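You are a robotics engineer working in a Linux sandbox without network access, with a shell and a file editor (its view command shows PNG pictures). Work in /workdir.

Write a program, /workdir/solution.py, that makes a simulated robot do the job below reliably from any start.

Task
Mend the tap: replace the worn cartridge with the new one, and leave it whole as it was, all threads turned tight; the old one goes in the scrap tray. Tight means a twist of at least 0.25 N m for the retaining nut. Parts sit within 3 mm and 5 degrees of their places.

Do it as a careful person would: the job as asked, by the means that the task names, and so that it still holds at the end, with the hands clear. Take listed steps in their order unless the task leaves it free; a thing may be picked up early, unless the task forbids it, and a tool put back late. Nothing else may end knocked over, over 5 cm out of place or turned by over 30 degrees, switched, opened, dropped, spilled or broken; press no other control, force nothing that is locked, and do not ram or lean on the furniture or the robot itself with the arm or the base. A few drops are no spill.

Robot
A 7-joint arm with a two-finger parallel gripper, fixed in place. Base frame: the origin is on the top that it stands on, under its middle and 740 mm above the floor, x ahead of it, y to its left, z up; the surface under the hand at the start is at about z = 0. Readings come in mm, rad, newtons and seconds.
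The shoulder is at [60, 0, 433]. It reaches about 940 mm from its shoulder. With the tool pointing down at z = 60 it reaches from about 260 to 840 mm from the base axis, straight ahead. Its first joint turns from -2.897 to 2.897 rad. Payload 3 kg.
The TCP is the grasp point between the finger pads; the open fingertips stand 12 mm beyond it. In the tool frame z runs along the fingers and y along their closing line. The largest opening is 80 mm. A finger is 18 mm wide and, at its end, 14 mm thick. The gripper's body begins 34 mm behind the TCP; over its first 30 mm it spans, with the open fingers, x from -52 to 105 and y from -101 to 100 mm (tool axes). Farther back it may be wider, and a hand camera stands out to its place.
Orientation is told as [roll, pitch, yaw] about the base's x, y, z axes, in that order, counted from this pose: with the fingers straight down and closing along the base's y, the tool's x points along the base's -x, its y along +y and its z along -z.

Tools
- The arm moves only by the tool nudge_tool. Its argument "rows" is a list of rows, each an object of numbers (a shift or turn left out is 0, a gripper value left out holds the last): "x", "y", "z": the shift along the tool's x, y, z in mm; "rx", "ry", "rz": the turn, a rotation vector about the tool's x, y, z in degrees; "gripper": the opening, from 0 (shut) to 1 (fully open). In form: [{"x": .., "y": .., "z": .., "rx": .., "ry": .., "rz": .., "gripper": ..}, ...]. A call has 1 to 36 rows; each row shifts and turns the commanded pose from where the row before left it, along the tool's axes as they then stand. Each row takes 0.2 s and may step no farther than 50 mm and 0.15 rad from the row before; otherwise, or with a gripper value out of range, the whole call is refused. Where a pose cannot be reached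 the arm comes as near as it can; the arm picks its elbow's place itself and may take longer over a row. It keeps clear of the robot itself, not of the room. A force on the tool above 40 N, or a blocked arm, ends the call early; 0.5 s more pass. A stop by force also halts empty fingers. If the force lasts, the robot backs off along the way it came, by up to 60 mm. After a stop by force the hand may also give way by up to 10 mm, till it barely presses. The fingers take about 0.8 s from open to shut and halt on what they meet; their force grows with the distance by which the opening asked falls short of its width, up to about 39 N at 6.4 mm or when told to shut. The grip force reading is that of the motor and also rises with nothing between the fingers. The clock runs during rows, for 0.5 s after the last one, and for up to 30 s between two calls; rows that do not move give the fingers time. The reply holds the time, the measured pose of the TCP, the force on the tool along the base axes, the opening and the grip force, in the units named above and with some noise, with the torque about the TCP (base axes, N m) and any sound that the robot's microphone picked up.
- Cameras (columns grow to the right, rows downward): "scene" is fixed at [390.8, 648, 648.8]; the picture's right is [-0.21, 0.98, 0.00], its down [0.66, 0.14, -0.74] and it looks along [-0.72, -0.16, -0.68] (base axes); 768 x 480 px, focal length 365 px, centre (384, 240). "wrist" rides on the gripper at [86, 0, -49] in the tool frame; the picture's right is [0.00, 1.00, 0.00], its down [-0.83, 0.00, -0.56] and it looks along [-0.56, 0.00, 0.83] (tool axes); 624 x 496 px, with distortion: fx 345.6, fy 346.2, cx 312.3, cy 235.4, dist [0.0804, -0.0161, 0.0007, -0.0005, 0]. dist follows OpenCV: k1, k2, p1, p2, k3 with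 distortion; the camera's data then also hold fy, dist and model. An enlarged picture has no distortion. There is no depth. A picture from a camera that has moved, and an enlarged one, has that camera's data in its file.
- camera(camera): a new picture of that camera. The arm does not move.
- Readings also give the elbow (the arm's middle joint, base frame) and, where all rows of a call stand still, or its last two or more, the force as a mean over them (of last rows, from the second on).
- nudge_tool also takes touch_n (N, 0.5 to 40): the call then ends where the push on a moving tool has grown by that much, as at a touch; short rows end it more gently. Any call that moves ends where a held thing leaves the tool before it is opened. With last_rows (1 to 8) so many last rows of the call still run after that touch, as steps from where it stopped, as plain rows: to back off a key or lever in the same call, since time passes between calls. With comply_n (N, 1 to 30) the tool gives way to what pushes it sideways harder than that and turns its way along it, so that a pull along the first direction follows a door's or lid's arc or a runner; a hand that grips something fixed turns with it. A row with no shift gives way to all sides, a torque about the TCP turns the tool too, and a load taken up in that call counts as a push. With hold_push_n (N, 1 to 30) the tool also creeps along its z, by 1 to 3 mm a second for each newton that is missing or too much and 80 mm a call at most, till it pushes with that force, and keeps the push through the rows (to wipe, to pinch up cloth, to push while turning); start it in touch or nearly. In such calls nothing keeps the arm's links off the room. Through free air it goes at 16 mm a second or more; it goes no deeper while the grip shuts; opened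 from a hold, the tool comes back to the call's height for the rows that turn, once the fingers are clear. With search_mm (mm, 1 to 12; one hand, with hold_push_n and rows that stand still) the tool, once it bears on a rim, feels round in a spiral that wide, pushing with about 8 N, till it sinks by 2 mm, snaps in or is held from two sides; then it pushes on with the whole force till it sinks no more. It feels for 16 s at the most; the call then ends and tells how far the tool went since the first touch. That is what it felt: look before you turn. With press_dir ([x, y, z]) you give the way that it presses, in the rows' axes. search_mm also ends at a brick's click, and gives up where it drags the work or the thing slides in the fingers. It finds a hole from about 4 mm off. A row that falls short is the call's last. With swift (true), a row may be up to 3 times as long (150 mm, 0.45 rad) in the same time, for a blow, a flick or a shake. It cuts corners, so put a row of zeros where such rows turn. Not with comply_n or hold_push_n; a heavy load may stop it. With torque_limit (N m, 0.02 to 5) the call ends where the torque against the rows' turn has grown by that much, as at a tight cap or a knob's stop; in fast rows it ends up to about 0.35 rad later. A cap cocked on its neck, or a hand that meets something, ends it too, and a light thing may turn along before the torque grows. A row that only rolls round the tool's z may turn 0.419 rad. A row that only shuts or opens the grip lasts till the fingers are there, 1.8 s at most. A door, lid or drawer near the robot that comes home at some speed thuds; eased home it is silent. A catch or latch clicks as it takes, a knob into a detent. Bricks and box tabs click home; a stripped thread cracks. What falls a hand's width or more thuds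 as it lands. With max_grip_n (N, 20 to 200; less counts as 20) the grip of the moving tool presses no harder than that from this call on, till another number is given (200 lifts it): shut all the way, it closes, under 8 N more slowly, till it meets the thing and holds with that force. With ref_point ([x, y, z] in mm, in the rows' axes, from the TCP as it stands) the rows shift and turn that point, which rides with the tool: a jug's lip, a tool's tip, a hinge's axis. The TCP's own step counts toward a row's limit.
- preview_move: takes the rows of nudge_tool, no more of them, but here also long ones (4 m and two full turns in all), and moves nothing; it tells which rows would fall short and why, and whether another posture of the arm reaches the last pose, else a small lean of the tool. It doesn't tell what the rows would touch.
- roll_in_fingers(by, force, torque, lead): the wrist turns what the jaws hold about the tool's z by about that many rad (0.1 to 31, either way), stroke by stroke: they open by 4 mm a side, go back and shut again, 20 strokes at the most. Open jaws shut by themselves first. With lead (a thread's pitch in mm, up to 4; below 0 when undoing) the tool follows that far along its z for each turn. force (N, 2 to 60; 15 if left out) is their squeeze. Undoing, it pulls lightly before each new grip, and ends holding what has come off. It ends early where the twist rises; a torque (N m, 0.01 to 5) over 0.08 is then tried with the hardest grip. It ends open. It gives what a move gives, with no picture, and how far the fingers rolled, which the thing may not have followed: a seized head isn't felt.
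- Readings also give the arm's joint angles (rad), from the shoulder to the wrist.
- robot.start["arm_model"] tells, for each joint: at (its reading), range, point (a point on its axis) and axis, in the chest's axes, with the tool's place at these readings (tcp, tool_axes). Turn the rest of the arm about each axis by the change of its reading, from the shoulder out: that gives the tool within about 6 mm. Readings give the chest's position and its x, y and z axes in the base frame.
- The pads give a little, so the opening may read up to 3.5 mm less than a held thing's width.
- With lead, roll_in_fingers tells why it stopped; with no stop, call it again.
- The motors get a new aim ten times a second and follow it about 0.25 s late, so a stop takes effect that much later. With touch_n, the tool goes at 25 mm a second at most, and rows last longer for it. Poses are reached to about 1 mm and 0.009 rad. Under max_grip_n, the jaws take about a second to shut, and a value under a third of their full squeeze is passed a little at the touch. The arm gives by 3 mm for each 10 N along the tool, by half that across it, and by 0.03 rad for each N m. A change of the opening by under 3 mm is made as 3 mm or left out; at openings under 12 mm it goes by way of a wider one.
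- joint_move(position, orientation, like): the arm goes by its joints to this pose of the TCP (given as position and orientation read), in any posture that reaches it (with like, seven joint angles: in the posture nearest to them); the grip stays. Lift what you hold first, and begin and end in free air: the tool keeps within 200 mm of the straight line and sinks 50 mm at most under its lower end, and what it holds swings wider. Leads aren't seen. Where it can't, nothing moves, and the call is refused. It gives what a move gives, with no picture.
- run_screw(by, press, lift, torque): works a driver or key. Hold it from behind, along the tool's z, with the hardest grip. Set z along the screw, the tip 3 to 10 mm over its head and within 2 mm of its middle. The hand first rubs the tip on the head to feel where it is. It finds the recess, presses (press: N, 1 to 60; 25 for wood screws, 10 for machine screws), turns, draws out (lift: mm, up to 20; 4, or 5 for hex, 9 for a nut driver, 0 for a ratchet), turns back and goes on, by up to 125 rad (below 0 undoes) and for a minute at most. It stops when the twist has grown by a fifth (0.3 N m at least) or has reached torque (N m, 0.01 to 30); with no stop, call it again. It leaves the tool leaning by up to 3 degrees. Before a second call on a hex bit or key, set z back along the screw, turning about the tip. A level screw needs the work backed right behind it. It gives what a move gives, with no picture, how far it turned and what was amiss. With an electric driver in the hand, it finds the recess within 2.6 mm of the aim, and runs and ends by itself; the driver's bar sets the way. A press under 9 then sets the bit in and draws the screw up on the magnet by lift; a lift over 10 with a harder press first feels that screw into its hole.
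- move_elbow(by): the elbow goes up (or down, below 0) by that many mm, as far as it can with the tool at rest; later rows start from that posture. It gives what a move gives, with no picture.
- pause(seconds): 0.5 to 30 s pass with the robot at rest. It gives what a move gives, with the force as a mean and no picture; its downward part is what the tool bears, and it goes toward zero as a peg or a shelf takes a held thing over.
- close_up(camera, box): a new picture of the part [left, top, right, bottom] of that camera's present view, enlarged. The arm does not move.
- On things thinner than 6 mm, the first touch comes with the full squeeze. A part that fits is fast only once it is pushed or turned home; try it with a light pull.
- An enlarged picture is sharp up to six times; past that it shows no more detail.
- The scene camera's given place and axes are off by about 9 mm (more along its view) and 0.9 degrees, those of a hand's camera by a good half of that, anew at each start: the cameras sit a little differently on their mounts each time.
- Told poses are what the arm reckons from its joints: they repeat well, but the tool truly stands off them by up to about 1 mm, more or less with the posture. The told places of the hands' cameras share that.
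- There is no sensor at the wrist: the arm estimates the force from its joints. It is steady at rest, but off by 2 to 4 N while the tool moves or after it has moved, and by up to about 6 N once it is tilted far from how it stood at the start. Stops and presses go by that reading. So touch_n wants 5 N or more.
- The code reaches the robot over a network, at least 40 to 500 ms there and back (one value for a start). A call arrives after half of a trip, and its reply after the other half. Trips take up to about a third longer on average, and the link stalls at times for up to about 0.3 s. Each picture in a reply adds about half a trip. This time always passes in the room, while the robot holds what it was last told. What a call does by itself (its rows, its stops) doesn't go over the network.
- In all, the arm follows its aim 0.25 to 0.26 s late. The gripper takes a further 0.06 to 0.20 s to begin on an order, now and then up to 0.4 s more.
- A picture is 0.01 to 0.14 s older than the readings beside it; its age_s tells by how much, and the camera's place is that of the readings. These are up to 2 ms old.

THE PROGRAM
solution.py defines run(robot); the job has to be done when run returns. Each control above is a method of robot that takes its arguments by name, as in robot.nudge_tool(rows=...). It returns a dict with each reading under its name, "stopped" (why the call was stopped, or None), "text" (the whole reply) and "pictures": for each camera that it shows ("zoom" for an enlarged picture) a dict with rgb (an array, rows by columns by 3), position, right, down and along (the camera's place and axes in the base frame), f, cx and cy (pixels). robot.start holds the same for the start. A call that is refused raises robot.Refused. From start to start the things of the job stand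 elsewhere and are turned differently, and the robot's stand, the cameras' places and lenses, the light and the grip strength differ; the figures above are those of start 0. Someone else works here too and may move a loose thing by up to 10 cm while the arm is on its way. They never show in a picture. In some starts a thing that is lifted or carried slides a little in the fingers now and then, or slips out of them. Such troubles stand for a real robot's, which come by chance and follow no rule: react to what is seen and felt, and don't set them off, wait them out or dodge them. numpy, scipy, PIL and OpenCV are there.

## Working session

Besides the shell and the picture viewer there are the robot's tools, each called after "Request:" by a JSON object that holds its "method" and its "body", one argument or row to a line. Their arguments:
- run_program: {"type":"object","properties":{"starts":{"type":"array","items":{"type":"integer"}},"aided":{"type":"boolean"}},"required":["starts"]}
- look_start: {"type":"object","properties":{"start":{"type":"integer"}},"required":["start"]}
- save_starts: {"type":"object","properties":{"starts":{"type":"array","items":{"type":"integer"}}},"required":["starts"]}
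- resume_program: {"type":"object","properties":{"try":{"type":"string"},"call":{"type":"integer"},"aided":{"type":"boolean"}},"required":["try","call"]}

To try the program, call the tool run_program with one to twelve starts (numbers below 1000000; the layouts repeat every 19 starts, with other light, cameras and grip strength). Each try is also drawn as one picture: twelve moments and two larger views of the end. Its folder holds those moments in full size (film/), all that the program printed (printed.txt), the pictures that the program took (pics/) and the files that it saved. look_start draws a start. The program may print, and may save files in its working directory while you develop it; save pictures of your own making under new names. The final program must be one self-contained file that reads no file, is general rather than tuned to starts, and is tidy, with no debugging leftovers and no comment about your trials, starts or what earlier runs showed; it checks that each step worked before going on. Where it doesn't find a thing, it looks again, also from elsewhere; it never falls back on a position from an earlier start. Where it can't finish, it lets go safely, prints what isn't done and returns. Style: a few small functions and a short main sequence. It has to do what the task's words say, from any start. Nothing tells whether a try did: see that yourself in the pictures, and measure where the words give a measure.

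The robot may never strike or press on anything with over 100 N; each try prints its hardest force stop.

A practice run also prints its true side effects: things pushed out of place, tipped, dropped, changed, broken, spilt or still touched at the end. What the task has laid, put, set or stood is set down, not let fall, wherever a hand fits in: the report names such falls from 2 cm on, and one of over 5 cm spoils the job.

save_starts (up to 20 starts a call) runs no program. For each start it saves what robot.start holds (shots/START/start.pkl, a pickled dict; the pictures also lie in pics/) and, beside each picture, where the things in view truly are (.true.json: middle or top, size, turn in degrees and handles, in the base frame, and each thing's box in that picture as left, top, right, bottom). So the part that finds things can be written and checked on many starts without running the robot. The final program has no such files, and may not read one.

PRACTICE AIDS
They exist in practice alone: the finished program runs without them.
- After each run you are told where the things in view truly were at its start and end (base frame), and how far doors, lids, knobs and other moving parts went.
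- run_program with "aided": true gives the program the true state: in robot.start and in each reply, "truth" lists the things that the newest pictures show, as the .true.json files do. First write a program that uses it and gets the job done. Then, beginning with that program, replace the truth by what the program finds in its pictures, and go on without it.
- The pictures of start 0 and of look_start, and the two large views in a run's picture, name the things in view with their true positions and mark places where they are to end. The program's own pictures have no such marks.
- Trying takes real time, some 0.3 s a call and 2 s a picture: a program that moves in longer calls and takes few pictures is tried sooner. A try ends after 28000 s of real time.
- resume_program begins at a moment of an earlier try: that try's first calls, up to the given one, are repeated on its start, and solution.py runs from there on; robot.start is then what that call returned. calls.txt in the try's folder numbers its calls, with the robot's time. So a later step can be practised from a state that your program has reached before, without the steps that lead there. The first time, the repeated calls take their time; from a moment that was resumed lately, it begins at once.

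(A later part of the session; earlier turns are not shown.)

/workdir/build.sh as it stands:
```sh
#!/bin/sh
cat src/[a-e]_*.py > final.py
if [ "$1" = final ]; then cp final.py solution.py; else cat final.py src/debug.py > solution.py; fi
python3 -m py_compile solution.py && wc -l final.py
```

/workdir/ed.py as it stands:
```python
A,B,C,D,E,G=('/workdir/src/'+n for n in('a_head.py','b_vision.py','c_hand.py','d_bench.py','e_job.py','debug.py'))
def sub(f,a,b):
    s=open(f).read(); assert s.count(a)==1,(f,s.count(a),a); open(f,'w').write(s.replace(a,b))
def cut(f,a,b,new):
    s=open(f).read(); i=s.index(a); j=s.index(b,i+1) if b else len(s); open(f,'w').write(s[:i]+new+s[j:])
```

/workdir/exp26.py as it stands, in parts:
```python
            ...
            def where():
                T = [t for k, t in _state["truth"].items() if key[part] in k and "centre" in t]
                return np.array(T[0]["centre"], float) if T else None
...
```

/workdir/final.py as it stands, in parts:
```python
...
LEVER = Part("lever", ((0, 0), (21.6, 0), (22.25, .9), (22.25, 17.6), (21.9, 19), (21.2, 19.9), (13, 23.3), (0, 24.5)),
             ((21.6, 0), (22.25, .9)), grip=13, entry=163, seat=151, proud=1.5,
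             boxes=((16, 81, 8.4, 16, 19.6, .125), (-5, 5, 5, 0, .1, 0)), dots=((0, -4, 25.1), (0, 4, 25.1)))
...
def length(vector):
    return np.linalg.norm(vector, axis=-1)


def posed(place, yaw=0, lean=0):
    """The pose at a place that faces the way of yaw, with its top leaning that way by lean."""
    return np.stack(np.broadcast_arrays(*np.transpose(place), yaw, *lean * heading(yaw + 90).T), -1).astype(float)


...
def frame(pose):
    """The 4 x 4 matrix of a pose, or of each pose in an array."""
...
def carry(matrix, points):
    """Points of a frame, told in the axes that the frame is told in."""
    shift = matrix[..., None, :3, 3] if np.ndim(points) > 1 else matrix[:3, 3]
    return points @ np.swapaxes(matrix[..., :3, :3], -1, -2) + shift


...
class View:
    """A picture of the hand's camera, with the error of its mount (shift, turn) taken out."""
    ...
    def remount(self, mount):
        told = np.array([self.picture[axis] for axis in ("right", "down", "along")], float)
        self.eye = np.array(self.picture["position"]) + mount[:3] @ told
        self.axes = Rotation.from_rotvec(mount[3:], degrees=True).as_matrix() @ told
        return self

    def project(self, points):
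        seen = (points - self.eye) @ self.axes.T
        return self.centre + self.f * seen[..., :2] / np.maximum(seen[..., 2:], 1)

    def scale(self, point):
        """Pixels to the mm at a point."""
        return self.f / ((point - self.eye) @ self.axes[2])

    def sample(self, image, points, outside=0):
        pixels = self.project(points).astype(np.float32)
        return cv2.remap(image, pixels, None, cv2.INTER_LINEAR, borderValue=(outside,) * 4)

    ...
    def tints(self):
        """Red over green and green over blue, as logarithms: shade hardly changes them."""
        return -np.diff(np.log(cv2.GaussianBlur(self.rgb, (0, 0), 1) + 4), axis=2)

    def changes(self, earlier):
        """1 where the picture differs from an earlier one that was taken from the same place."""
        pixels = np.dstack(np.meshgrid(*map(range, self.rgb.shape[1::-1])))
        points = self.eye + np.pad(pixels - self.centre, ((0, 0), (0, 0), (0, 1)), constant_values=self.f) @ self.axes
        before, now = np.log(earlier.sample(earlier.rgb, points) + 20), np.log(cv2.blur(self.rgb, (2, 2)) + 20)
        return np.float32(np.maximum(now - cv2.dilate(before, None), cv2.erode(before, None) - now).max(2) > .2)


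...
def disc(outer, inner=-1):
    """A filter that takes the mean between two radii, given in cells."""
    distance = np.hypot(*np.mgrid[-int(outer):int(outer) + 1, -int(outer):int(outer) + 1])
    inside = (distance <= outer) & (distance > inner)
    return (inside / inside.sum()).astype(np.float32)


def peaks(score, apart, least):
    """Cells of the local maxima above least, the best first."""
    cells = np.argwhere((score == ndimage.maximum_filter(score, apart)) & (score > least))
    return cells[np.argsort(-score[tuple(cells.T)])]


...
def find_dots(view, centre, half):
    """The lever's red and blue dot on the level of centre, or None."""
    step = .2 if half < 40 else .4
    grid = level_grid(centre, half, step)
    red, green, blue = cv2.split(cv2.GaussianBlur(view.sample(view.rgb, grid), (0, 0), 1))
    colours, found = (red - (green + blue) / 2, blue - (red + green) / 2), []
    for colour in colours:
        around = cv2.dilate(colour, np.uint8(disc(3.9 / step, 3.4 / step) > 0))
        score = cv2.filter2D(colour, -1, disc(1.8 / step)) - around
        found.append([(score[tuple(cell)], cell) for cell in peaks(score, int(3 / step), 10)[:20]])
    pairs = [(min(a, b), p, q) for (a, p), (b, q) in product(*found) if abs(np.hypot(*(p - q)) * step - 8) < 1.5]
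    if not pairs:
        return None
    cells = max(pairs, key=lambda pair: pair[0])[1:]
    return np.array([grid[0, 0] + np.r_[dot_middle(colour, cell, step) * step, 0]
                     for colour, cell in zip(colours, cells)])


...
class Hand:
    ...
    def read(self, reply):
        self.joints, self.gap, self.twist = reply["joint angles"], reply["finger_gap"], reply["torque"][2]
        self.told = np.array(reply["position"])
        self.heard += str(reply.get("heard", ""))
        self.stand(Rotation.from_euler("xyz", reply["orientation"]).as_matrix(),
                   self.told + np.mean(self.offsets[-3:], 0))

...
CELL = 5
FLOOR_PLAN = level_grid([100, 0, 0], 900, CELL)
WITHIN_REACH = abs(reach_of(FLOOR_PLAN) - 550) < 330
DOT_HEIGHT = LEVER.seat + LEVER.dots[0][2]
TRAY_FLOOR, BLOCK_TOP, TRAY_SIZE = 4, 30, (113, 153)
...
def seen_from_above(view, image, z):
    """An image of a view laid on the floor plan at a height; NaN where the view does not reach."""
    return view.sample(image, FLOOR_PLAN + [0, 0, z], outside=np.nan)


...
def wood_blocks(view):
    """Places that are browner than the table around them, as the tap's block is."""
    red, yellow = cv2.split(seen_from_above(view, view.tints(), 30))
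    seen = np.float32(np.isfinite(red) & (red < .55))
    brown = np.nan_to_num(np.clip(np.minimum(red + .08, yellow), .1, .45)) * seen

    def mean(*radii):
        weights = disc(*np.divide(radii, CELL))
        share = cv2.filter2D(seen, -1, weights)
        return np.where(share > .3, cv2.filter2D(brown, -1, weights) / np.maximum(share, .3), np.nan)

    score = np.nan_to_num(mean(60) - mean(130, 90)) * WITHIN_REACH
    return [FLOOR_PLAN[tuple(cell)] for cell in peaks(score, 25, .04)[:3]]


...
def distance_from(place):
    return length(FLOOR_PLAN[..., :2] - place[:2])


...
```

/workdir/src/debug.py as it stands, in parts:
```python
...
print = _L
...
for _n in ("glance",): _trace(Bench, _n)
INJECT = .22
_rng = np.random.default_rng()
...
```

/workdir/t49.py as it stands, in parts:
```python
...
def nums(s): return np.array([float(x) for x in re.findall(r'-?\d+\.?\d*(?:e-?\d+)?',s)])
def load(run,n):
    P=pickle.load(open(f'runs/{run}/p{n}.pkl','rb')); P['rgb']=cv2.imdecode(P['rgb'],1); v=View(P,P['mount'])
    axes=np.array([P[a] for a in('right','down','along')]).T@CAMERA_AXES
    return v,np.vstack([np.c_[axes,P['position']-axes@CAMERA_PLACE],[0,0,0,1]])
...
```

Request:
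{"method": "run_program", "body": {
  "starts": [257,258,259,260,261,262,263,264,265,266,267,268],
  "aided": true
}}

```text
start 257: the program ran to its end; ended at 716 s after 450 calls; force stops 1, the hardest at 40 N; side effects: none; picture: runs/050_start257/film.png
truly, at the start (base frame, mm): new cartridge middle [293.0, -473.0, 37.0], turned 16.0 degrees; cover dome middle [209.0, -300.0, 126.0], turned -45.0 degrees; mixer lever middle [188.0, -321.0, 167.0], turned -45.0 degrees; scrap tray top [475.0, -407.0, 4.0], turned -129.0 degrees; scrap tray middle [475.0, -407.0, 14.0], turned -129.0 degrees; tap leaflet middle [474.0, -109.0, 133.0], turned -50.0 degrees
truly, at the end (base frame, mm): cover dome middle [209.0, -300.0, 126.0], turned -45.0 degrees; mixer lever middle [188.0, -321.0, 167.0], turned -44.0 degrees; worn cartridge middle [475.0, -406.0, 41.0], turned -56.0 degrees; scrap tray top [475.0, -407.0, 4.0], turned -129.0 degrees; tap leaflet middle [474.0, -109.0, 133.0], turned -50.0 degrees; scrap tray middle [475.0, -407.0, 14.0], turned -129.0 degrees
126 INJECT limiter ring [-53.  35. 193.]
127 Trying again, as a part slipped out of the fingers.
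returned

start 258: the program ran to its end; ended at 936 s after 481 calls; force stops 1, the hardest at 40 N; side effects: none; picture: runs/050_start258/film.png
truly, at the start (base frame, mm): new cartridge middle [556.0, 563.0, 37.0], turned -137.0 degrees; cover dome middle [335.0, 245.0, 126.0], turned 45.0 degrees; mixer lever middle [356.0, 224.0, 167.0], turned 45.0 degrees; scrap tray top [457.0, 439.0, 4.0], turned 57.0 degrees; tap leaflet middle [175.0, 545.0, 133.0], turned 46.0 degrees; scrap tray middle [457.0, 439.0, 14.0], turned 57.0 degrees
truly, at the end (base frame, mm): cover dome middle [335.0, 245.0, 126.0], turned 50.0 degrees; mixer lever middle [357.0, 224.0, 166.0], turned 46.0 degrees; worn cartridge middle [458.0, 440.0, 41.0], turned 93.0 degrees; scrap tray top [457.0, 439.0, 4.0], turned 57.0 degrees; scrap tray middle [457.0, 439.0, 14.0], turned 57.0 degrees; tap leaflet middle [175.0, 545.0, 133.0], turned 46.0 degrees
78 INJECT lever [-58.  42. 193.]
79 Trying again, as a part slipped out of the fingers.
398 INJECT retaining nut [ 18. 129. 283.]
400 Trying again, as a part slipped out of the fingers.
returned

start 259: the program ran to its end; ended at 50 s after 25 calls; force stops 0; side effects: none; picture: runs/050_start259/film.png
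truly, at the start (base frame, mm): new cartridge middle [659.0, 259.0, 37.0], turned -52.0 degrees; cover dome middle [406.0, 103.0, 126.0], turned 45.0 degrees; mixer lever middle [427.0, 82.0, 167.0], turned 45.0 degrees; scrap tray top [409.0, 283.0, 4.0], turned 11.0 degrees; scrap tray middle [409.0, 283.0, 14.0], turned 11.0 degrees
truly, at the end (base frame, mm): new cartridge middle [659.0, 259.0, 37.0], turned -52.0 degrees; cover dome middle [406.0, 103.0, 126.0], turned 45.0 degrees; mixer lever middle [427.0, 82.0, 167.0], turned 45.0 degrees; scrap tray top [409.0, 283.0, 4.0], turned 11.0 degrees
50 Stopped, as the tap was not found. Not done: park the lever, park the dome, park the limiter ring, park the retaining nut, scrap the worn cartridge, refit the new cartridge, refit the retaining nut, refit the limiter ring, refit the dome, refit the lever
returned

start 260: the program ran to its end; ended at 1537 s after 775 calls; force stops 0; side effects: none; picture: runs/050_start260/film.png
truly, at the start (base frame, mm): new cartridge middle [592.0, 601.0, 37.0], turned -127.0 degrees; cover dome middle [335.0, 245.0, 126.0], turned 45.0 degrees; mixer lever middle [356.0, 223.0, 167.0], turned 45.0 degrees; scrap tray top [526.0, 399.0, 4.0], turned -99.0 degrees; scrap tray middle [526.0, 399.0, 14.0], turned -99.0 degrees
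truly, at the end (base frame, mm): limiter ring middle [525.0, 352.0, 9.0], turned -107.0 degrees; cover dome middle [489.0, 239.0, 22.0], turned -56.0 degrees; mixer lever middle [337.0, 375.0, 15.0], turned 62.0 degrees; worn cartridge middle [529.0, 400.0, 41.0], turned -41.0 degrees; scrap tray top [530.0, 400.0, 4.0], turned -99.0 degrees; scrap tray middle [530.0, 400.0, 14.0], turned -99.0 degrees
58 INJECT lever [-22.  54. 193.]
59 Trying again, as a part slipped out of the fingers.
451 Trying again, as the new cartridge does not lie right in the fingers.
526 Trying again, as a part slipped out of the fingers.
750 INJECT limiter ring [-30.  79. 194.]
752 Trying again, as a part slipped out of the fingers.
1211 Trying again, as the limiter ring had to be drawn into the open.
1273 Trying again, as the hand cannot get at the limiter ring.
1328 Trying again, as the limiter ring has been moved.
1364 Trying again, as the limiter ring has been moved.
1400 Trying again, as the limiter ring has been moved.
1436 Trying again, as the limiter ring has been moved.
1472 Trying again, as the limiter ring has been moved.
1507 Trying again, as the limiter ring has been moved.
FAILED RuntimeError('step takes too long') limiter ring

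start 261: the program ran to its end; ended at 1102 s after 643 calls; force stops 0; side effects: none; picture: runs/050_start261/film.png
truly, at the start (base frame, mm): new cartridge middle [377.0, 404.0, 37.0], turned -35.0 degrees; cover dome middle [370.0, 139.0, 126.0], turned 45.0 degrees; mixer lever middle [392.0, 117.0, 167.0], turned 45.0 degrees; scrap tray top [539.0, 234.0, 4.0], turned -68.0 degrees; tap leaflet middle [216.0, 466.0, 133.0], turned 45.0 degrees
truly, at the end (base frame, mm): cover dome middle [370.0, 139.0, 126.0], turned 45.0 degrees; mixer lever middle [393.0, 118.0, 167.0], turned 47.0 degrees; worn cartridge middle [538.0, 233.0, 41.0], turned -10.0 degrees; scrap tray top [539.0, 234.0, 4.0], turned -68.0 degrees; scrap tray middle [539.0, 234.0, 14.0], turned -68.0 degrees; tap leaflet middle [215.0, 466.0, 133.0], turned 45.0 degrees
594 INJECT lever [-76.  49. 193.]
596 Trying again, as a part slipped out of the fingers.
723 Trying again, as the lever does not lie right in the fingers.
795 Trying again, as the lever does not lie right in the fingers.
870 Trying again, as the lever does not lie right in the fingers.
944 Trying again, as the hand met something by the lever.
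993 Trying again, as the lever does not lie right in the fingers.
returned

start 262: the program ran to its end; ended at 1098 s after 519 calls; force stops 0; side effects: none; picture: runs/050_start262/film.png
truly, at the start (base frame, mm): new cartridge middle [48.0, 361.0, 37.0], turned -103.0 degrees; cover dome middle [301.0, 604.0, 126.0], turned -135.0 degrees; mixer lever middle [280.0, 625.0, 167.0], turned -135.0 degrees; scrap tray top [197.0, 444.0, 4.0], turned 145.0 degrees
truly, at the end (base frame, mm): cover dome middle [301.0, 604.0, 126.0], turned -135.0 degrees; mixer lever middle [280.0, 625.0, 167.0], turned -135.0 degrees; worn cartridge middle [198.0, 447.0, 41.0], turned 157.0 degrees; scrap tray top [197.0, 444.0, 4.0], turned 145.0 degrees; scrap tray middle [197.0, 444.0, 14.0], turned 145.0 degrees; tap leaflet middle [479.0, 269.0, 133.0], turned -139.0 degrees
81 INJECT lever [-30. -22. 193.]
83 Trying again, as a part slipped out of the fingers.
615 Trying again, as the retaining nut has been moved.
724 Trying again, as the retaining nut does not lie right in the fingers.
returned

start 263: the program ran to its end; ended at 1496 s after 659 calls; force stops 0; side effects: none; picture: runs/050_start263/film.png
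truly, at the start (base frame, mm): new cartridge middle [812.0, -105.0, 37.0], turned -30.0 degrees; cover dome middle [410.0, -114.0, 126.0], turned 0.0 degrees; mixer lever middle [410.0, -144.0, 167.0], turned 0.0 degrees; scrap tray top [621.0, -20.0, 4.0], turned -154.0 degrees; scrap tray middle [621.0, -20.0, 14.0], turned -154.0 degrees
truly, at the end (base frame, mm): new cartridge middle [410.0, -116.0, 129.0], turned 1.0 degrees; limiter ring middle [410.0, -114.0, 140.0], turned 18.0 degrees; retaining nut middle [410.0, -114.0, 122.0], turned 170.0 degrees; cover dome middle [486.0, -232.0, 28.0], turned 105.0 degrees; mixer lever middle [414.0, 72.0, 15.0], turned -150.0 degrees; worn cartridge middle [622.0, -20.0, 41.0], turned 78.0 degrees; scrap tray top [621.0, -20.0, 4.0], turned -154.0 degrees; tap leaflet middle [617.0, 240.0, 133.0], turned 8.0 degrees; scrap tray middle [621.0, -20.0, 14.0], turned -154.0 degrees
149 INJECT limiter ring [-108.   57.  193.]
150 Trying again, as a part slipped out of the fingers.
634 Trying again, as the limiter ring has been moved.
784 INJECT dome [ 31.  70. 209.]
785 Trying again, as a part slipped out of the fingers.
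900 Trying again, as the dome does not lie right in the fingers.
1494 Stopped, as the dome was not found. Not done: refit the dome, refit the lever
returned

start 264: the program ran to its end; ended at 1511 s after 734 calls; force stops 0; side effects: tap lever on the floor; tap lever was dropped, not set down; picture: runs/050_start264/film.png
truly, at the start (base frame, mm): new cartridge middle [270.0, 493.0, 37.0], turned -136.0 degrees; cover dome middle [214.0, 360.0, 126.0], turned 90.0 degrees; mixer lever middle [244.0, 360.0, 167.0], turned 90.0 degrees; scrap tray top [116.0, 509.0, 4.0], turned 76.0 degrees; scrap tray middle [116.0, 509.0, 14.0], turned 76.0 degrees; tap leaflet middle [-128.0, 434.0, 133.0], turned 90.0 degrees
truly, at the end (base frame, mm): new cartridge middle [216.0, 360.0, 129.0], turned 91.0 degrees; limiter ring middle [214.0, 360.0, 140.0], turned 90.0 degrees; cover dome middle [214.0, 360.0, 126.0], turned 90.0 degrees; worn cartridge middle [107.0, 514.0, 41.0], turned 128.0 degrees; scrap tray top [106.0, 511.0, 4.0], turned 78.0 degrees; scrap tray middle [106.0, 511.0, 14.0], turned 78.0 degrees; tap leaflet middle [-128.0, 434.0, 133.0], turned 90.0 degrees
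59 INJECT lever [ 18. 114. 193.]
61 Trying again, as a part slipped out of the fingers.
793 INJECT lever [  1.   5. 194.]
794 Trying again, as a part slipped out of the fingers.
906 Trying again, as the lever has been moved.
954 Trying again, as a part slipped out of the fingers.
1510 Stopped, as the lever was not found. Not done: refit the lever
returned

start 265: the program ran to its end; ended at 1192 s after 591 calls; force stops 1, the hardest at 40 N; side effects: tap cartridge worn was dropped, not set down; picture: runs/050_start265/film.png
truly, at the start (base frame, mm): new cartridge middle [237.0, 260.0, 37.0], turned -41.0 degrees; cover dome middle [372.0, 533.0, 126.0], turned -135.0 degrees; mixer lever middle [351.0, 554.0, 167.0], turned -135.0 degrees; scrap tray top [373.0, 360.0, 4.0], turned -79.0 degrees; tap leaflet middle [489.0, 131.0, 133.0], turned -139.0 degrees
truly, at the end (base frame, mm): cover dome middle [372.0, 533.0, 126.0], turned -154.0 degrees; mixer lever middle [351.0, 554.0, 167.0], turned -135.0 degrees; worn cartridge middle [371.0, 362.0, 41.0], turned -100.0 degrees; scrap tray top [373.0, 360.0, 4.0], turned -79.0 degrees; scrap tray middle [373.0, 360.0, 14.0], turned -79.0 degrees
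323 INJECT worn cartridge [-94.  78. 264.]
324 Trying again, as a part slipped out of the fingers.
663 INJECT limiter ring [-62.  -8. 193.]
664 Trying again, as a part slipped out of the fingers.
740 Trying again, as the limiter ring had to be drawn into the open.
783 Trying again, as the limiter ring does not lie right in the fingers.
906 INJECT dome [ 20.  63. 209.]
908 Trying again, as a part slipped out of the fingers.
1025 Trying again, as the dome does not lie right in the fingers.
returned

start 266: the program ran to its end; ended at 784 s after 476 calls; force stops 0; side effects: tap nut was dropped, not set down; tap lever was dropped, not set down; tap cartridge was dropped, not set down; picture: runs/050_start266/film.png
truly, at the start (base frame, mm): new cartridge middle [-4.0, 545.0, 37.0], turned 126.0 degrees; cover dome middle [114.0, 360.0, 126.0], turned 90.0 degrees; mixer lever middle [144.0, 360.0, 167.0], turned 90.0 degrees; scrap tray top [80.0, 736.0, 4.0], turned -31.0 degrees; tap leaflet middle [-213.0, 575.0, 133.0], turned 105.0 degrees
truly, at the end (base frame, mm): cover dome middle [114.0, 360.0, 126.0], turned 90.0 degrees; mixer lever middle [144.0, 360.0, 167.0], turned 90.0 degrees; worn cartridge middle [76.0, 727.0, 41.0], turned 24.0 degrees; scrap tray top [80.0, 736.0, 4.0], turned -31.0 degrees
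58 INJECT lever [ 31. 166. 193.]
60 Trying again, as a part slipped out of the fingers.
284 INJECT retaining nut [ 21.  58. 206.]
285 Trying again, as a part slipped out of the fingers.
442 INJECT new cartridge [-33.  71. 223.]
443 Trying again, as a part slipped out of the fingers.
returned

start 267: the program ran to its end; ended at 812 s after 418 calls; force stops 0; side effects: none; picture: runs/050_start267/film.png
truly, at the start (base frame, mm): new cartridge middle [629.0, 501.0, 37.0], turned -31.0 degrees; cover dome middle [406.0, 174.0, 126.0], turned 45.0 degrees; mixer lever middle [427.0, 153.0, 167.0], turned 45.0 degrees; scrap tray top [585.0, 315.0, 4.0], turned -97.0 degrees; tap leaflet middle [199.0, 409.0, 133.0], turned 28.0 degrees; scrap tray middle [585.0, 315.0, 14.0], turned -97.0 degrees
truly, at the end (base frame, mm): cover dome middle [406.0, 174.0, 126.0], turned -3.0 degrees; mixer lever middle [427.0, 153.0, 167.0], turned 45.0 degrees; worn cartridge middle [584.0, 315.0, 41.0], turned -28.0 degrees; scrap tray top [585.0, 315.0, 4.0], turned -97.0 degrees; scrap tray middle [585.0, 315.0, 14.0], turned -97.0 degrees; tap leaflet middle [199.0, 409.0, 133.0], turned 28.0 degrees
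658 INJECT dome [-11.   0. 209.]
659 Trying again, as a part slipped out of the fingers.
returned

start 268: the program ran to its end; ended at 1138 s after 580 calls; force stops 0; side effects: none; picture: runs/050_start268/film.png
truly, at the start (base frame, mm): new cartridge middle [668.0, -182.0, 37.0], turned -41.0 degrees; cover dome middle [360.0, -264.0, 126.0], turned 0.0 degrees; mixer lever middle [360.0, -294.0, 167.0], turned 0.0 degrees; scrap tray top [529.0, -261.0, 4.0], turned -114.0 degrees; scrap tray middle [529.0, -261.0, 14.0], turned -114.0 degrees; tap leaflet middle [471.0, 104.0, 133.0], turned 2.0 degrees
truly, at the end (base frame, mm): new cartridge middle [401.0, -345.0, 19.0], turned -101.0 degrees; limiter ring middle [489.0, -61.0, 5.0], turned 119.0 degrees; retaining nut middle [548.0, -89.0, 14.0], turned 41.0 degrees; cover dome middle [249.0, -376.0, 22.0], turned -4.0 degrees; mixer lever middle [431.0, -128.0, 15.0], turned -75.0 degrees; worn cartridge middle [558.0, -269.0, 41.0], turned -42.0 degrees; scrap tray top [529.0, -261.0, 4.0], turned -114.0 degrees; scrap tray middle [529.0, -261.0, 14.0], turned -114.0 degrees
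121 Trying again, as a part slipped out of the fingers.
379 INJECT new cartridge [-15. 157. 222.]
380 Trying again, as a part slipped out of the fingers.
472 Trying again, as the new cartridge does not lie right in the fingers.
539 Trying again, as the new cartridge has been moved.
634 Trying again, as the hand cannot get at the new cartridge.
697 Trying again, as the hand cannot get at the new cartridge.
760 Trying again, as the hand cannot get at the new cartridge.
825 Trying again, as the hand cannot get at the new cartridge.
885 Trying again, as the hand cannot get at the new cartridge.
939 Trying again, as the hand cannot get at the new cartridge.
991 Trying again, as the hand cannot get at the new cartridge.
1042 Trying again, as the hand cannot get at the new cartridge.
1096 Trying again, as the hand cannot get at the new cartridge.
FAILED RuntimeError('step takes too long') dome
```

```bash
cd /workdir && sed -i 's/^INJECT = .22$/INJECT = 0/' src/debug.py && ./build.sh final; ./lg 050_start259 0 60 170 | grep -v nudge; python3 show.py 4 390 050_start259:$(ls runs/050_start259/p*.pkl | sed 's/.*\/p//; s/.pkl//' | sort -n | tr '\n' ' ')
```

```text
1367 final.py
 0.0 > search_tap()
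 2.4 #2 pic | cartridge [659.0, 259.0, 37.0] y-52 t0 z0.0 | dome [406.0, 103.0, 126.0] y45 t0 z104.0 | lever [427.0, 82.0, 167.0] y45 t0 z151.0 | tray [409.0, 283.0, 14.0
 5.8 #4 pic
 9.0 #6 pic
 12.2 #8 pic
 20.3 #10 pic
 23.7 #12 pic
 27.2 #14 pic
 30.6 #16 pic
 40.4 #19 pic
 43.8 #21 pic
 47.0 #23 pic
 50.1 #25 pic
 50.1 Stopped, as the tap was not found. Not done: park the lever, park the dome, park the ring, park the nut, scrap the worn cartridge, refit the new cartridge, refit th
```

View /workdir/tmp/a.png

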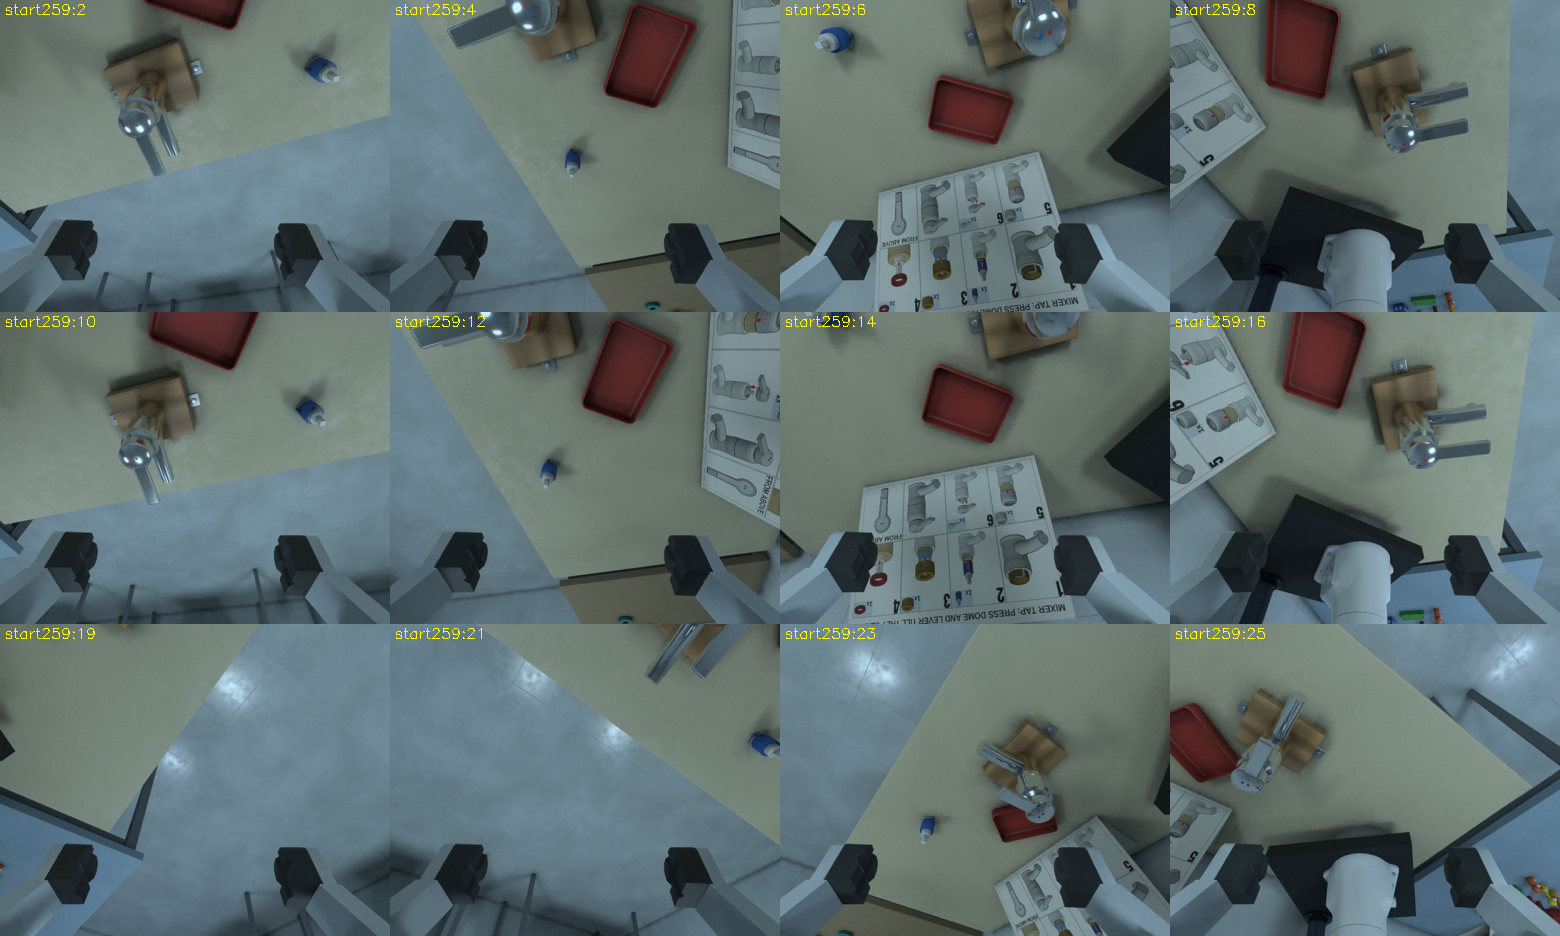

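Request:
{"method": "save_starts", "body": {
  "starts": [1000,1001,1002,1003,1004,1005,1006,1007,1008,1009,1010,1011,1012,1013,1014,1015,1016,1017,1018,259]
}}

```text
shots/1000: start.pkl, pics/000_scene.true.json, pics/000_wrist.true.json
shots/1001: start.pkl, pics/000_scene.true.json, pics/000_wrist.true.json
shots/1002: start.pkl, pics/000_scene.true.json, pics/000_wrist.true.json
shots/1003: start.pkl, pics/000_scene.true.json, pics/000_wrist.true.json
shots/1004: start.pkl, pics/000_scene.true.json, pics/000_wrist.true.json
shots/1005: start.pkl, pics/000_scene.true.json, pics/000_wrist.true.json
shots/1006: start.pkl, pics/000_scene.true.json, pics/000_wrist.true.json
shots/1007: start.pkl, pics/000_scene.true.json, pics/000_wrist.true.json
shots/1008: start.pkl, pics/000_scene.true.json, pics/000_wrist.true.json
shots/1009: start.pkl, pics/000_scene.true.json, pics/000_wrist.true.json
shots/1010: start.pkl, pics/000_scene.true.json, pics/000_wrist.true.json
shots/1011: start.pkl, pics/000_scene.true.json, pics/000_wrist.true.json
shots/1012: start.pkl, pics/000_scene.true.json, pics/000_wrist.true.json
shots/1013: start.pkl, pics/000_scene.true.json, pics/000_wrist.true.json
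shots/1014: start.pkl, pics/000_scene.true.json, pics/000_wrist.true.json
shots/1015: start.pkl, pics/000_scene.true.json, pics/000_wrist.true.json
shots/1016: start.pkl, pics/000_scene.true.json, pics/000_wrist.true.json
shots/1017: start.pkl, pics/000_scene.true.json, pics/000_wrist.true.json
shots/1018: start.pkl, pics/000_scene.true.json, pics/000_wrist.true.json
shots/259: start.pkl, pics/000_scene.true.json, pics/000_wrist.true.json
```

```bash
cd /workdir && export OMP_NUM_THREADS=1 && cat > t62.py <<'E'
from t50 import *
np.set_printoptions(precision=2,suppress=True,linewidth=200)
import os
def table(d):
    L=open(d+'/log.txt').read(); run=d.split('/')[1]
    ns=sorted(int(f.split('/p')[-1][:-4]) for f in glob.glob(d+'/p*.pkl'))
    if not ns: return None
    out=[]
    for n in ns[:1]:
        v,_=load(run,n); t=[t for m in ns[:4] for t in load(run,m)[0].picture['truth'] or [] if t['name']=='cover dome']
        if not t: return None
        tap=np.array(t[0]['centre']); ring=abs(distance_from(tap)-150)<40
        T=np.nanmedian(seen_from_above(v,v.tints(),0)[ring],0); b=np.nanmedian(seen_from_above(v,v.rgb,0)[ring],0)
        g=v.rgb[...,1]; noise=np.median(abs(g-cv2.medianBlur(g,3)))
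        return run,T,b,np.median(v.tints(),(0,1))
if __name__=='__main__':
    seen={}
    for d in sorted(glob.glob('runs/0[345]*_start*')):
        if os.path.exists(d+'/log.txt') and d.split('start')[1] not in seen:
            r=table(d)
            if r and np.isfinite(r[1]).all(): seen[d.split('start')[1]]=r
    R=list(seen.values()); print(len(R))
    for k,name in ((lambda r:r[1][0],'red'),(lambda r:r[1][1],'yellow'),(lambda r:r[2][1],'green level')):
        R.sort(key=k); print(name,[(r[0][4:],round(float(k(r)),2)) for r in R[:5]+R[len(R)//2:len(R)//2+1]+R[-5:]])
    pickle.dump(R,open('tmp/casts.pkl','wb'))
E
python3 t62.py 2>&1 | grep -v Warn; python3 - <<'E'
import pickle,cv2,numpy as np
ims=[]
for s in list(range(1000,1019))+[259]:
    im=cv2.imread(f'/workdir/shots/{s}/pics/000_wrist.png'); im=cv2.resize(im,(312,248),interpolation=cv2.INTER_AREA); cv2.putText(im,str(s),(3,14),0,.5,(0,255,255)); ims.append(im)
cv2.imwrite('/workdir/tmp/a.png',np.vstack([np.hstack(ims[i:i+5]) for i in range(0,20,5)]))
E
```

```text
  return fnb._ureduce(a, func=_nanmedian, keepdims=keepdims,
104
red [('start259', -0.12), ('start260', -0.04), ('start88', -0.03), ('start80', -0.02), ('start220', -0.01), ('start243', 0.06), ('start251', 0.1), ('start13', 0.1), ('start230', 0.12), ('start72', 0.14), ('start238', 0.14)]
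yellow [('start259', 0.07), ('start88', 0.09), ('start80', 0.09), ('start218', 0.1), ('start59', 0.11), ('start214', 0.17), ('start119', 0.23), ('start230', 0.24), ('start204', 0.24), ('start72', 0.25), ('start261', 0.26)]
green level [('start231', 97.68), ('start79', 105.5), ('start229', 110.2), ('start258', 111.62), ('start254', 111.88), ('start118', 139.38), ('start255', 171.74), ('start302', 178.66), ('start252', 184.0), ('start218', 195.64), ('start222', 203.41)]
```

View /workdir/tmp/a.png

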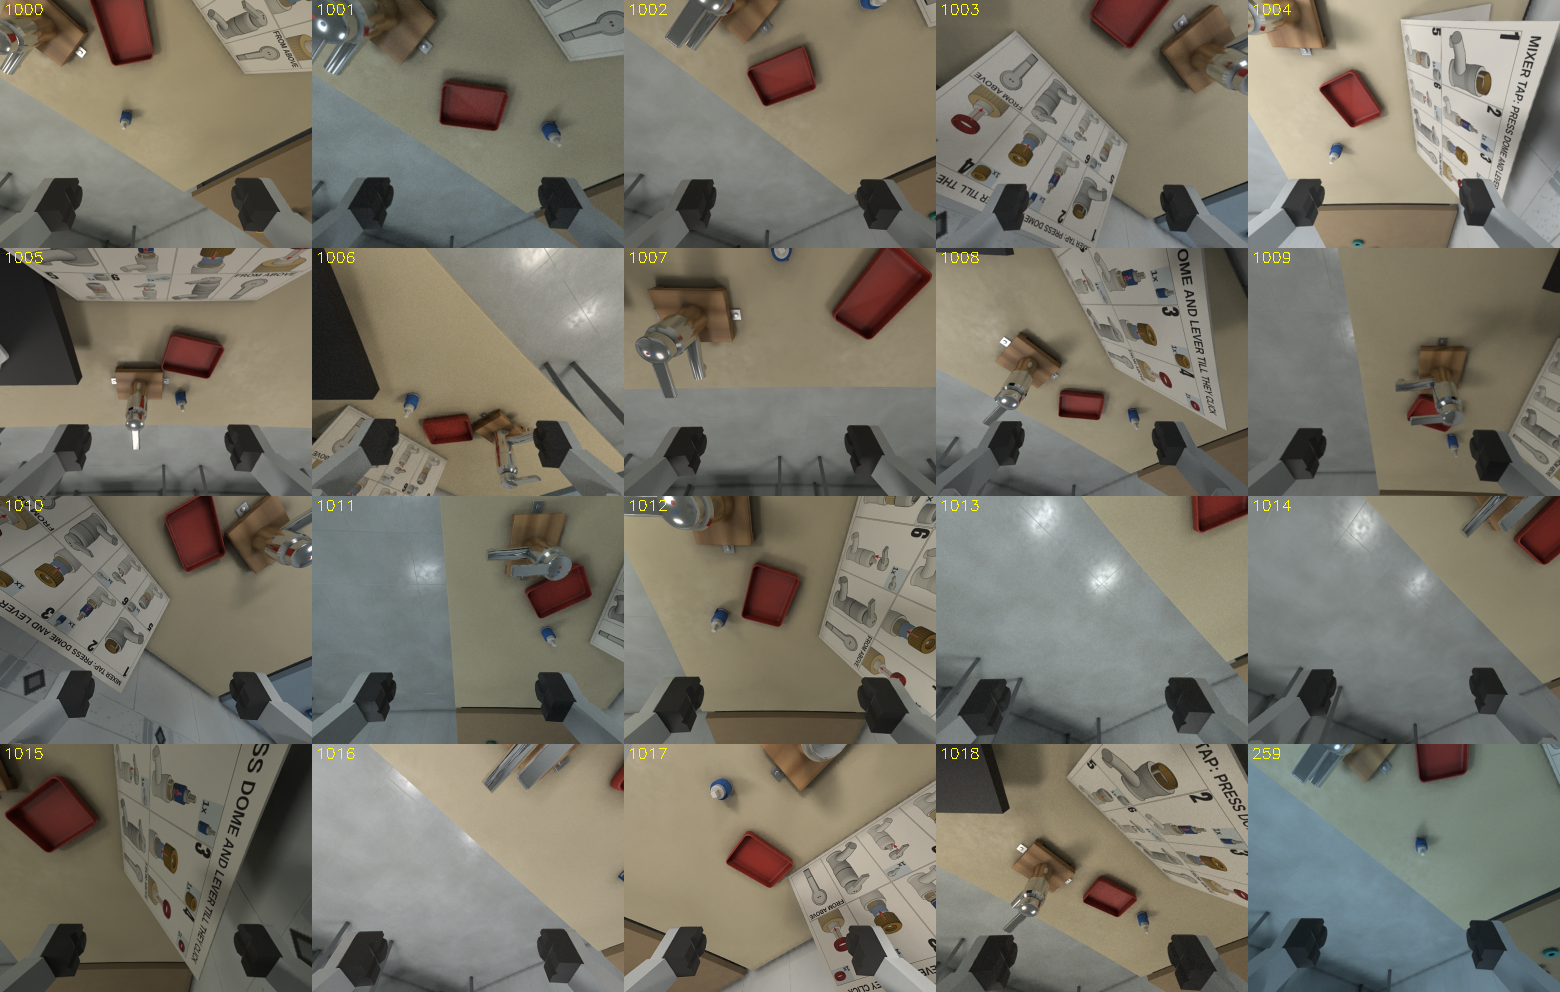

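```bash
cd /workdir && export OMP_NUM_THREADS=1 && cat > t63.py <<'E'
from t62 import *
import warnings; warnings.simplefilter('ignore')
def cast(v,T,goal,gain):
    d=np.array(goal)-T; k=np.exp([d[0],0,-d[1]])*gain
    P=dict(v.picture); P['rgb']=np.clip(P['rgb']*k,0,255).round(); return View(P,P['mount'])
def blocks(view,lo,hi):
    tints=view.tints()
    red, yellow = cv2.split(seen_from_above(view, tints-np.median(tints,(0,1)), 30))
    seen = np.float32(np.isfinite(red) & (red < .5))
    brown = np.nan_to_num(np.clip(np.minimum(red, yellow) if hi>0 else red, lo, abs(hi))) * seen
    def mean(*radii):
        weights = disc(*np.divide(radii, CELL)); share = cv2.filter2D(seen, -1, weights)
        return np.where(share > .3, cv2.filter2D(brown, -1, weights) / np.maximum(share, .3), np.nan)
    score = np.nan_to_num(mean(60) - mean(130, 90)) * WITHIN_REACH
    return [(FLOOR_PLAN[tuple(cell)],score[tuple(cell)]) for cell in peaks(score, 25, .02)[:3]]
VARS=((0,.3),(-.03,.3),(0,-.3),(-.05,-.3))
def job(r):
    run,T=r[:2]; L=open(f'runs/{run}/log.txt').read().split('> calibrate')[0]
    ns=[int(x) for x in re.findall(r'#(\d+) pic',L)]; V=[load(run,n)[0] for n in ns]
    tap=[np.array(t['centre']) for v in V for t in v.picture['truth'] or [] if t['name']=='cover dome'][0]
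    out=[]
    for v in V:
        if v.f>400: continue
        px=v.project(np.r_[tap[:2],DOT_HEIGHT]); vis=(px>15).all() and (px<[609,400]).all()
        old=[length(p[:2]-tap[:2]) for p in wood_blocks(v)]
        row=[vis,[d for d in old]]
        for goal,gain in ((T,1),((-.25,0),.6),((.3,.45),1)):
            w=cast(v,T,goal,gain)
            row.append([[(length(p[:2]-tap[:2]),s) for p,s in blocks(w,*var)] for var in VARS])
        out.append((run,)+tuple(row))
    return out
if __name__=='__main__':
    from multiprocessing import Pool
    with Pool(2) as P: R=sum(P.map(job,pickle.load(open('tmp/casts.pkl','rb')),1),[])
    vis=[r for r in R if r[1]]; print(len(R),len(vis),'old hits',sum(any(d<60 for d in r[2]) for r in vis),'false',sum(d>=60 for r in R for d in r[2]))
    for i,var in enumerate(VARS):
        for c in range(3):
            s=np.array([max([s for d,s in r[3+c][i] if d<60],default=0) for r in vis]); f=np.array([s for r in R for d,s in r[3+c][i] if d>=60])
            print(var,c,'hit score pct',np.percentile(s,[0,2,5,10,50]).round(3),'false>.03/.04',(f>.03).sum(),(f>.04).sum())
E
time python3 t63.py
```

```text
173 110 old hits 99 false 105
(0, 0.3) 0 hit score pct [0.   0.   0.04 0.11 0.13] false>.03/.04 237 170
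(0, 0.3) 1 hit score pct [0.   0.   0.04 0.11 0.13] false>.03/.04 247 161
(0, 0.3) 2 hit score pct [0.   0.   0.04 0.1  0.13] false>.03/.04 240 177
(-0.03, 0.3) 0 hit score pct [0.   0.   0.   0.11 0.13] false>.03/.04 285 223
(-0.03, 0.3) 1 hit score pct [0.   0.   0.   0.11 0.14] false>.03/.04 298 221
(-0.03, 0.3) 2 hit score pct [0.   0.   0.   0.1  0.13] false>.03/.04 281 231
(0, -0.3) 0 hit score pct [0.   0.   0.04 0.12 0.14] false>.03/.04 313 248
(0, -0.3) 1 hit score pct [0.   0.   0.04 0.12 0.14] false>.03/.04 309 265
(0, -0.3) 2 hit score pct [0.   0.   0.04 0.12 0.14] false>.03/.04 315 254
(-0.05, -0.3) 0 hit score pct [0.   0.   0.   0.11 0.14] false>.03/.04 351 301
(-0.05, -0.3) 1 hit score pct [0.   0.   0.   0.11 0.15] false>.03/.04 363 322
(-0.05, -0.3) 2 hit score pct [0.   0.   0.   0.11 0.14] false>.03/.04 356 306
real	0m41.533s
user	1m15.974s
sys	0m4.333s
```

```bash
cd /workdir && export OMP_NUM_THREADS=1 && python3 - <<'E'
from ed import *
sub(D,'''    red, yellow = cv2.split(seen_from_above(view, view.tints(), 30))
    seen = np.float32(np.isfinite(red) & (red < .55))
    brown = np.nan_to_num(np.clip(np.minimum(red + .08, yellow), .1, .45)) * seen
''','''    red, yellow = cv2.split(seen_from_above(view, view.tints() - np.median(view.tints(), (0, 1)), BLOCK_TOP))
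    seen = np.float32(np.isfinite(red) & (red < .5))
    brown = np.nan_to_num(np.clip(np.minimum(red, yellow), 0, .3)) * seen
''')
sub(D,'peaks(score, 25, .04)[:3]','peaks(score, 25, .05)[:3]')
E
./build.sh final; cat > t64.py <<'E'
from t63 import *
CASTS=((None,1),((-.25,0),.55),((.3,.45),1.3),((-.1,.35),.7),((.25,-.05),1))
def job(r):
    run,T=r[:2]; L=open(f'runs/{run}/log.txt').read()
    if '< calibrate' not in L: return None
    tap=nums(L.split('< calibrate =')[1].split('\n')[0]); top=np.r_[tap[:2],DOT_HEIGHT]
    S=[load(run,int(x))[0] for x in re.findall(r'#(\d+) pic',L.split('> calibrate')[0])[-2:]]
    V=[load(run,int(x))[0] for x in re.findall(r'#(\d+) pic',L.split('> calibrate')[1].split('< calibrate')[0])]
    out=[]
    for goal,gain in CASTS:
        c=lambda v:cast(v,T,T if goal is None else goal,gain)
        d=find_dots(c(S[0]),top+[12,-9,0],100); ok=d is not None and length(d.mean(0)-top)<15
        Sg=[]
        for v in V:
            v=c(v); d=find_dots(v,top,28)
            if d is not None: Sg.append((v,v.project(d)))
        if len(Sg)<5: out.append([ok,len(Sg),9,9,9]); continue
        def misses(g):
            dots=carry(frame(posed([*g[6:8],LEVER.seat],g[8])),np.array(LEVER.dots))
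            return np.ravel([(v.remount(g[:6]).project(dots)-s)/v.scale(top) for v,s in Sg])
        b=least_squares(misses,np.r_[np.zeros(6),tap[:2],tap[3]],loss='soft_l1',f_scale=.3)
        out.append([ok,len(Sg),length(b.x[6:8]-tap[:2]),abs(b.x[8]-tap[3]),abs(b.fun).max()])
    return out
if __name__=='__main__':
    from multiprocessing import Pool
    with Pool(2) as P: R=np.array([r for r in P.map(job,pickle.load(open('tmp/casts.pkl','rb'))[::2],1) if r],float)
    for i,c in enumerate(CASTS): print(c,len(R),'search ok',R[:,i,0].sum(),'views',np.sort(R[:,i,1])[:6],'xy',np.sort(R[:,i,2])[-3:],'yaw',np.sort(R[:,i,3])[-3:],'res',np.sort(R[:,i,4])[-3:])
E
time python3 t64.py
```

```text
1367 final.py
(None, 1) 52 search ok 52.0 views [7. 8. 9. 9. 9. 9.] xy [0.01 0.01 0.06] yaw [0.02 0.02 0.08] res [0.51 0.54 0.84]
((-0.25, 0), 0.55) 52 search ok 35.0 views [6. 6. 6. 6. 7. 7.] xy [0.18 0.19 0.2 ] yaw [0.49 0.52 0.7 ] res [12.1  13.52 14.52]
((0.3, 0.45), 1.3) 52 search ok 42.0 views [7. 8. 8. 8. 8. 8.] xy [0.1  0.11 0.13] yaw [0.32 0.46 0.59] res [15.21 16.93 17.87]
((-0.1, 0.35), 0.7) 52 search ok 52.0 views [8. 8. 9. 9. 9. 9.] xy [0.01 0.05 0.06] yaw [0.05 0.05 0.08] res [0.51 0.54 0.83]
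((0.25, -0.05), 1) 52 search ok 52.0 views [7. 8. 9. 9. 9. 9.] xy [0.02 0.02 0.06] yaw [0.08 0.11 0.11] res [0.5  0.55 0.91]
real	0m41.565s
user	1m14.474s
sys	0m5.996s
```

```bash
cd /workdir && export OMP_NUM_THREADS=1 && cat > t65.py <<'E'
from t62 import *
R=pickle.load(open('tmp/casts.pkl','rb')); T=np.array([r[1] for r in R]); E={}
for r in R:
    im=cv2.imread(f'runs/{r[0]}/pics/000_wrist.png')[...,::-1].astype(float); t=-np.diff(np.log(im+4),axis=2)
    E.setdefault('median',[]).append(np.median(t,(0,1)))
    E.setdefault('medrgb',[]).append(-np.diff(np.log(np.median(im,(0,1)))))
    E.setdefault('bottom',[]).append(-np.diff(np.log(np.median(im[-60:],(0,1)))))
    E.setdefault('bottom2',[]).append(-np.diff(np.log(np.median(im[-20:,np.r_[:60,-60:0]],(0,1)))))
print(T.mean(0),T.std(0))
for k,e in E.items():
    d=T-np.array(e); print(k,d.mean(0),d.std(0),np.percentile(d.sum(1),[0,5,95,100]))
E
python3 t65.py
```

```text
[0.05 0.17] [0.04 0.04]
median [0.03 0.07] [0.03 0.06] [-0.    0.01  0.25  0.27]
medrgb [0.03 0.04] [0.02 0.03] [-0.02  0.    0.16  0.25]
bottom [0.05 0.12] [0.06 0.06] [-0.14 -0.03  0.28  0.32]
bottom2 [0.1  0.16] [0.02 0.02] [-0.02  0.21  0.3   0.34]
```

```bash
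cd /workdir && export OMP_NUM_THREADS=1 && cat > t66.py <<'E'
import t64,final,sys
from t64 import *
fd=final.find_dots
NOM={'a':[122,120,106],'b':[120,120,120],'c':[120,120,113]}[sys.argv[1]]
def find(view,centre,half):
    w=View(dict(view.picture,rgb=view.rgb*NOM/np.median(view.rgb,(0,1))),view.picture['mount']); return fd(w,centre,half)
t64.find_dots=find
from multiprocessing import Pool
with Pool(2) as P: R=np.array([r for r in P.map(t64.job,pickle.load(open('tmp/casts.pkl','rb'))[::2],1) if r],float)
for i,c in enumerate(CASTS[:3]): print(c,len(R),'search ok',R[:,i,0].sum(),'views',np.sort(R[:,i,1])[:6],'xy',np.sort(R[:,i,2])[-3:],'yaw',np.sort(R[:,i,3])[-3:],'res',np.sort(R[:,i,4])[-3:])
E
sed -i 's/^CASTS=.*/CASTS=((None,1),((-.25,0),.55),((.3,.45),1.3))/' t64.py; for k in a b; do python3 t66.py $k; done
```

```text
(None, 1) 52 search ok 52.0 views [7. 9. 9. 9. 9. 9.] xy [0.01 0.01 0.01] yaw [0.03 0.03 0.06] res [0.51 0.55 0.84]
((-0.25, 0), 0.55) 52 search ok 52.0 views [7. 9. 9. 9. 9. 9.] xy [0.01 0.01 0.01] yaw [0.03 0.04 0.06] res [0.51 0.55 0.85]
((0.3, 0.45), 1.3) 52 search ok 37.0 views [6. 7. 7. 7. 7. 7.] xy [0.17 0.18 0.27] yaw [0.5  0.55 0.67] res [14.38 14.52 15.77]
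(None, 1) 52 search ok 49.0 views [7. 8. 8. 8. 9. 9.] xy [0.05 0.05 0.06] yaw [0.1  0.18 0.42] res [ 0.55  0.85 14.52]
((-0.25, 0), 0.55) 52 search ok 49.0 views [7. 8. 8. 9. 9. 9.] xy [0.05 0.05 0.06] yaw [0.1  0.18 0.42] res [ 0.55  0.86 14.52]
((0.3, 0.45), 1.3) 52 search ok 36.0 views [6. 6. 7. 7. 7. 7.] xy [0.18 0.18 0.27] yaw [0.56 0.67 0.79] res [14.24 14.38 15.75]
```

```bash
cd /workdir && export OMP_NUM_THREADS=1 && python3 - <<'E'
from ed import *
sub(B,'''    def changes(self, earlier):''','''    def balanced(self):
        """The picture without the camera's colour cast, at a standard brightness; glints stay white."""
        gain = np.float32([122, 120, 106] / np.median(self.rgb + 1, (0, 1)))
        return np.minimum(self.rgb * gain, 255 * gain.min())

    def changes(self, earlier):''')
sub(B,'view.sample(view.rgb, grid), (0, 0), 1))','view.sample(view.balanced(), grid), (0, 0), 1))')
E
./build.sh; sed -i "s/P\['rgb'\]=np.clip(P\['rgb'\]\*k,0,255).round()/o=P['rgb'].astype(float); P['rgb']=np.clip(o*k*(1+np.clip(o.min(2,keepdims=True)-235,0,20)\/10),0,255).round()/" t63.py; sed -i 's/^CASTS=.*/CASTS=((None,1),((-.25,0),.55),((-.15,.05),1),((.25,.35),.9),((.25,.35),1.1))/' t64.py; python3 t64.py
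```

```text
1372 final.py
(None, 1) 52 search ok 52.0 views [7. 9. 9. 9. 9. 9.] xy [0.01 0.01 0.02] yaw [0.08 0.1  0.1 ] res [0.5  0.55 0.84]
((-0.25, 0), 0.55) 52 search ok 52.0 views [7. 9. 9. 9. 9. 9.] xy [0.01 0.01 0.02] yaw [0.07 0.07 0.1 ] res [0.5  0.55 0.84]
((-0.15, 0.05), 1) 52 search ok 52.0 views [7. 8. 9. 9. 9. 9.] xy [0.02 0.02 0.06] yaw [0.08 0.08 0.1 ] res [0.5  0.55 0.88]
((0.25, 0.35), 0.9) 52 search ok 52.0 views [7. 8. 9. 9. 9. 9.] xy [0.01 0.02 0.06] yaw [0.07 0.08 0.11] res [0.5  0.55 0.9 ]
((0.25, 0.35), 1.1) 52 search ok 52.0 views [7. 8. 9. 9. 9. 9.] xy [0.02 0.03 0.06] yaw [0.14 0.15 0.16] res [0.55 0.68 1.1 ]
```

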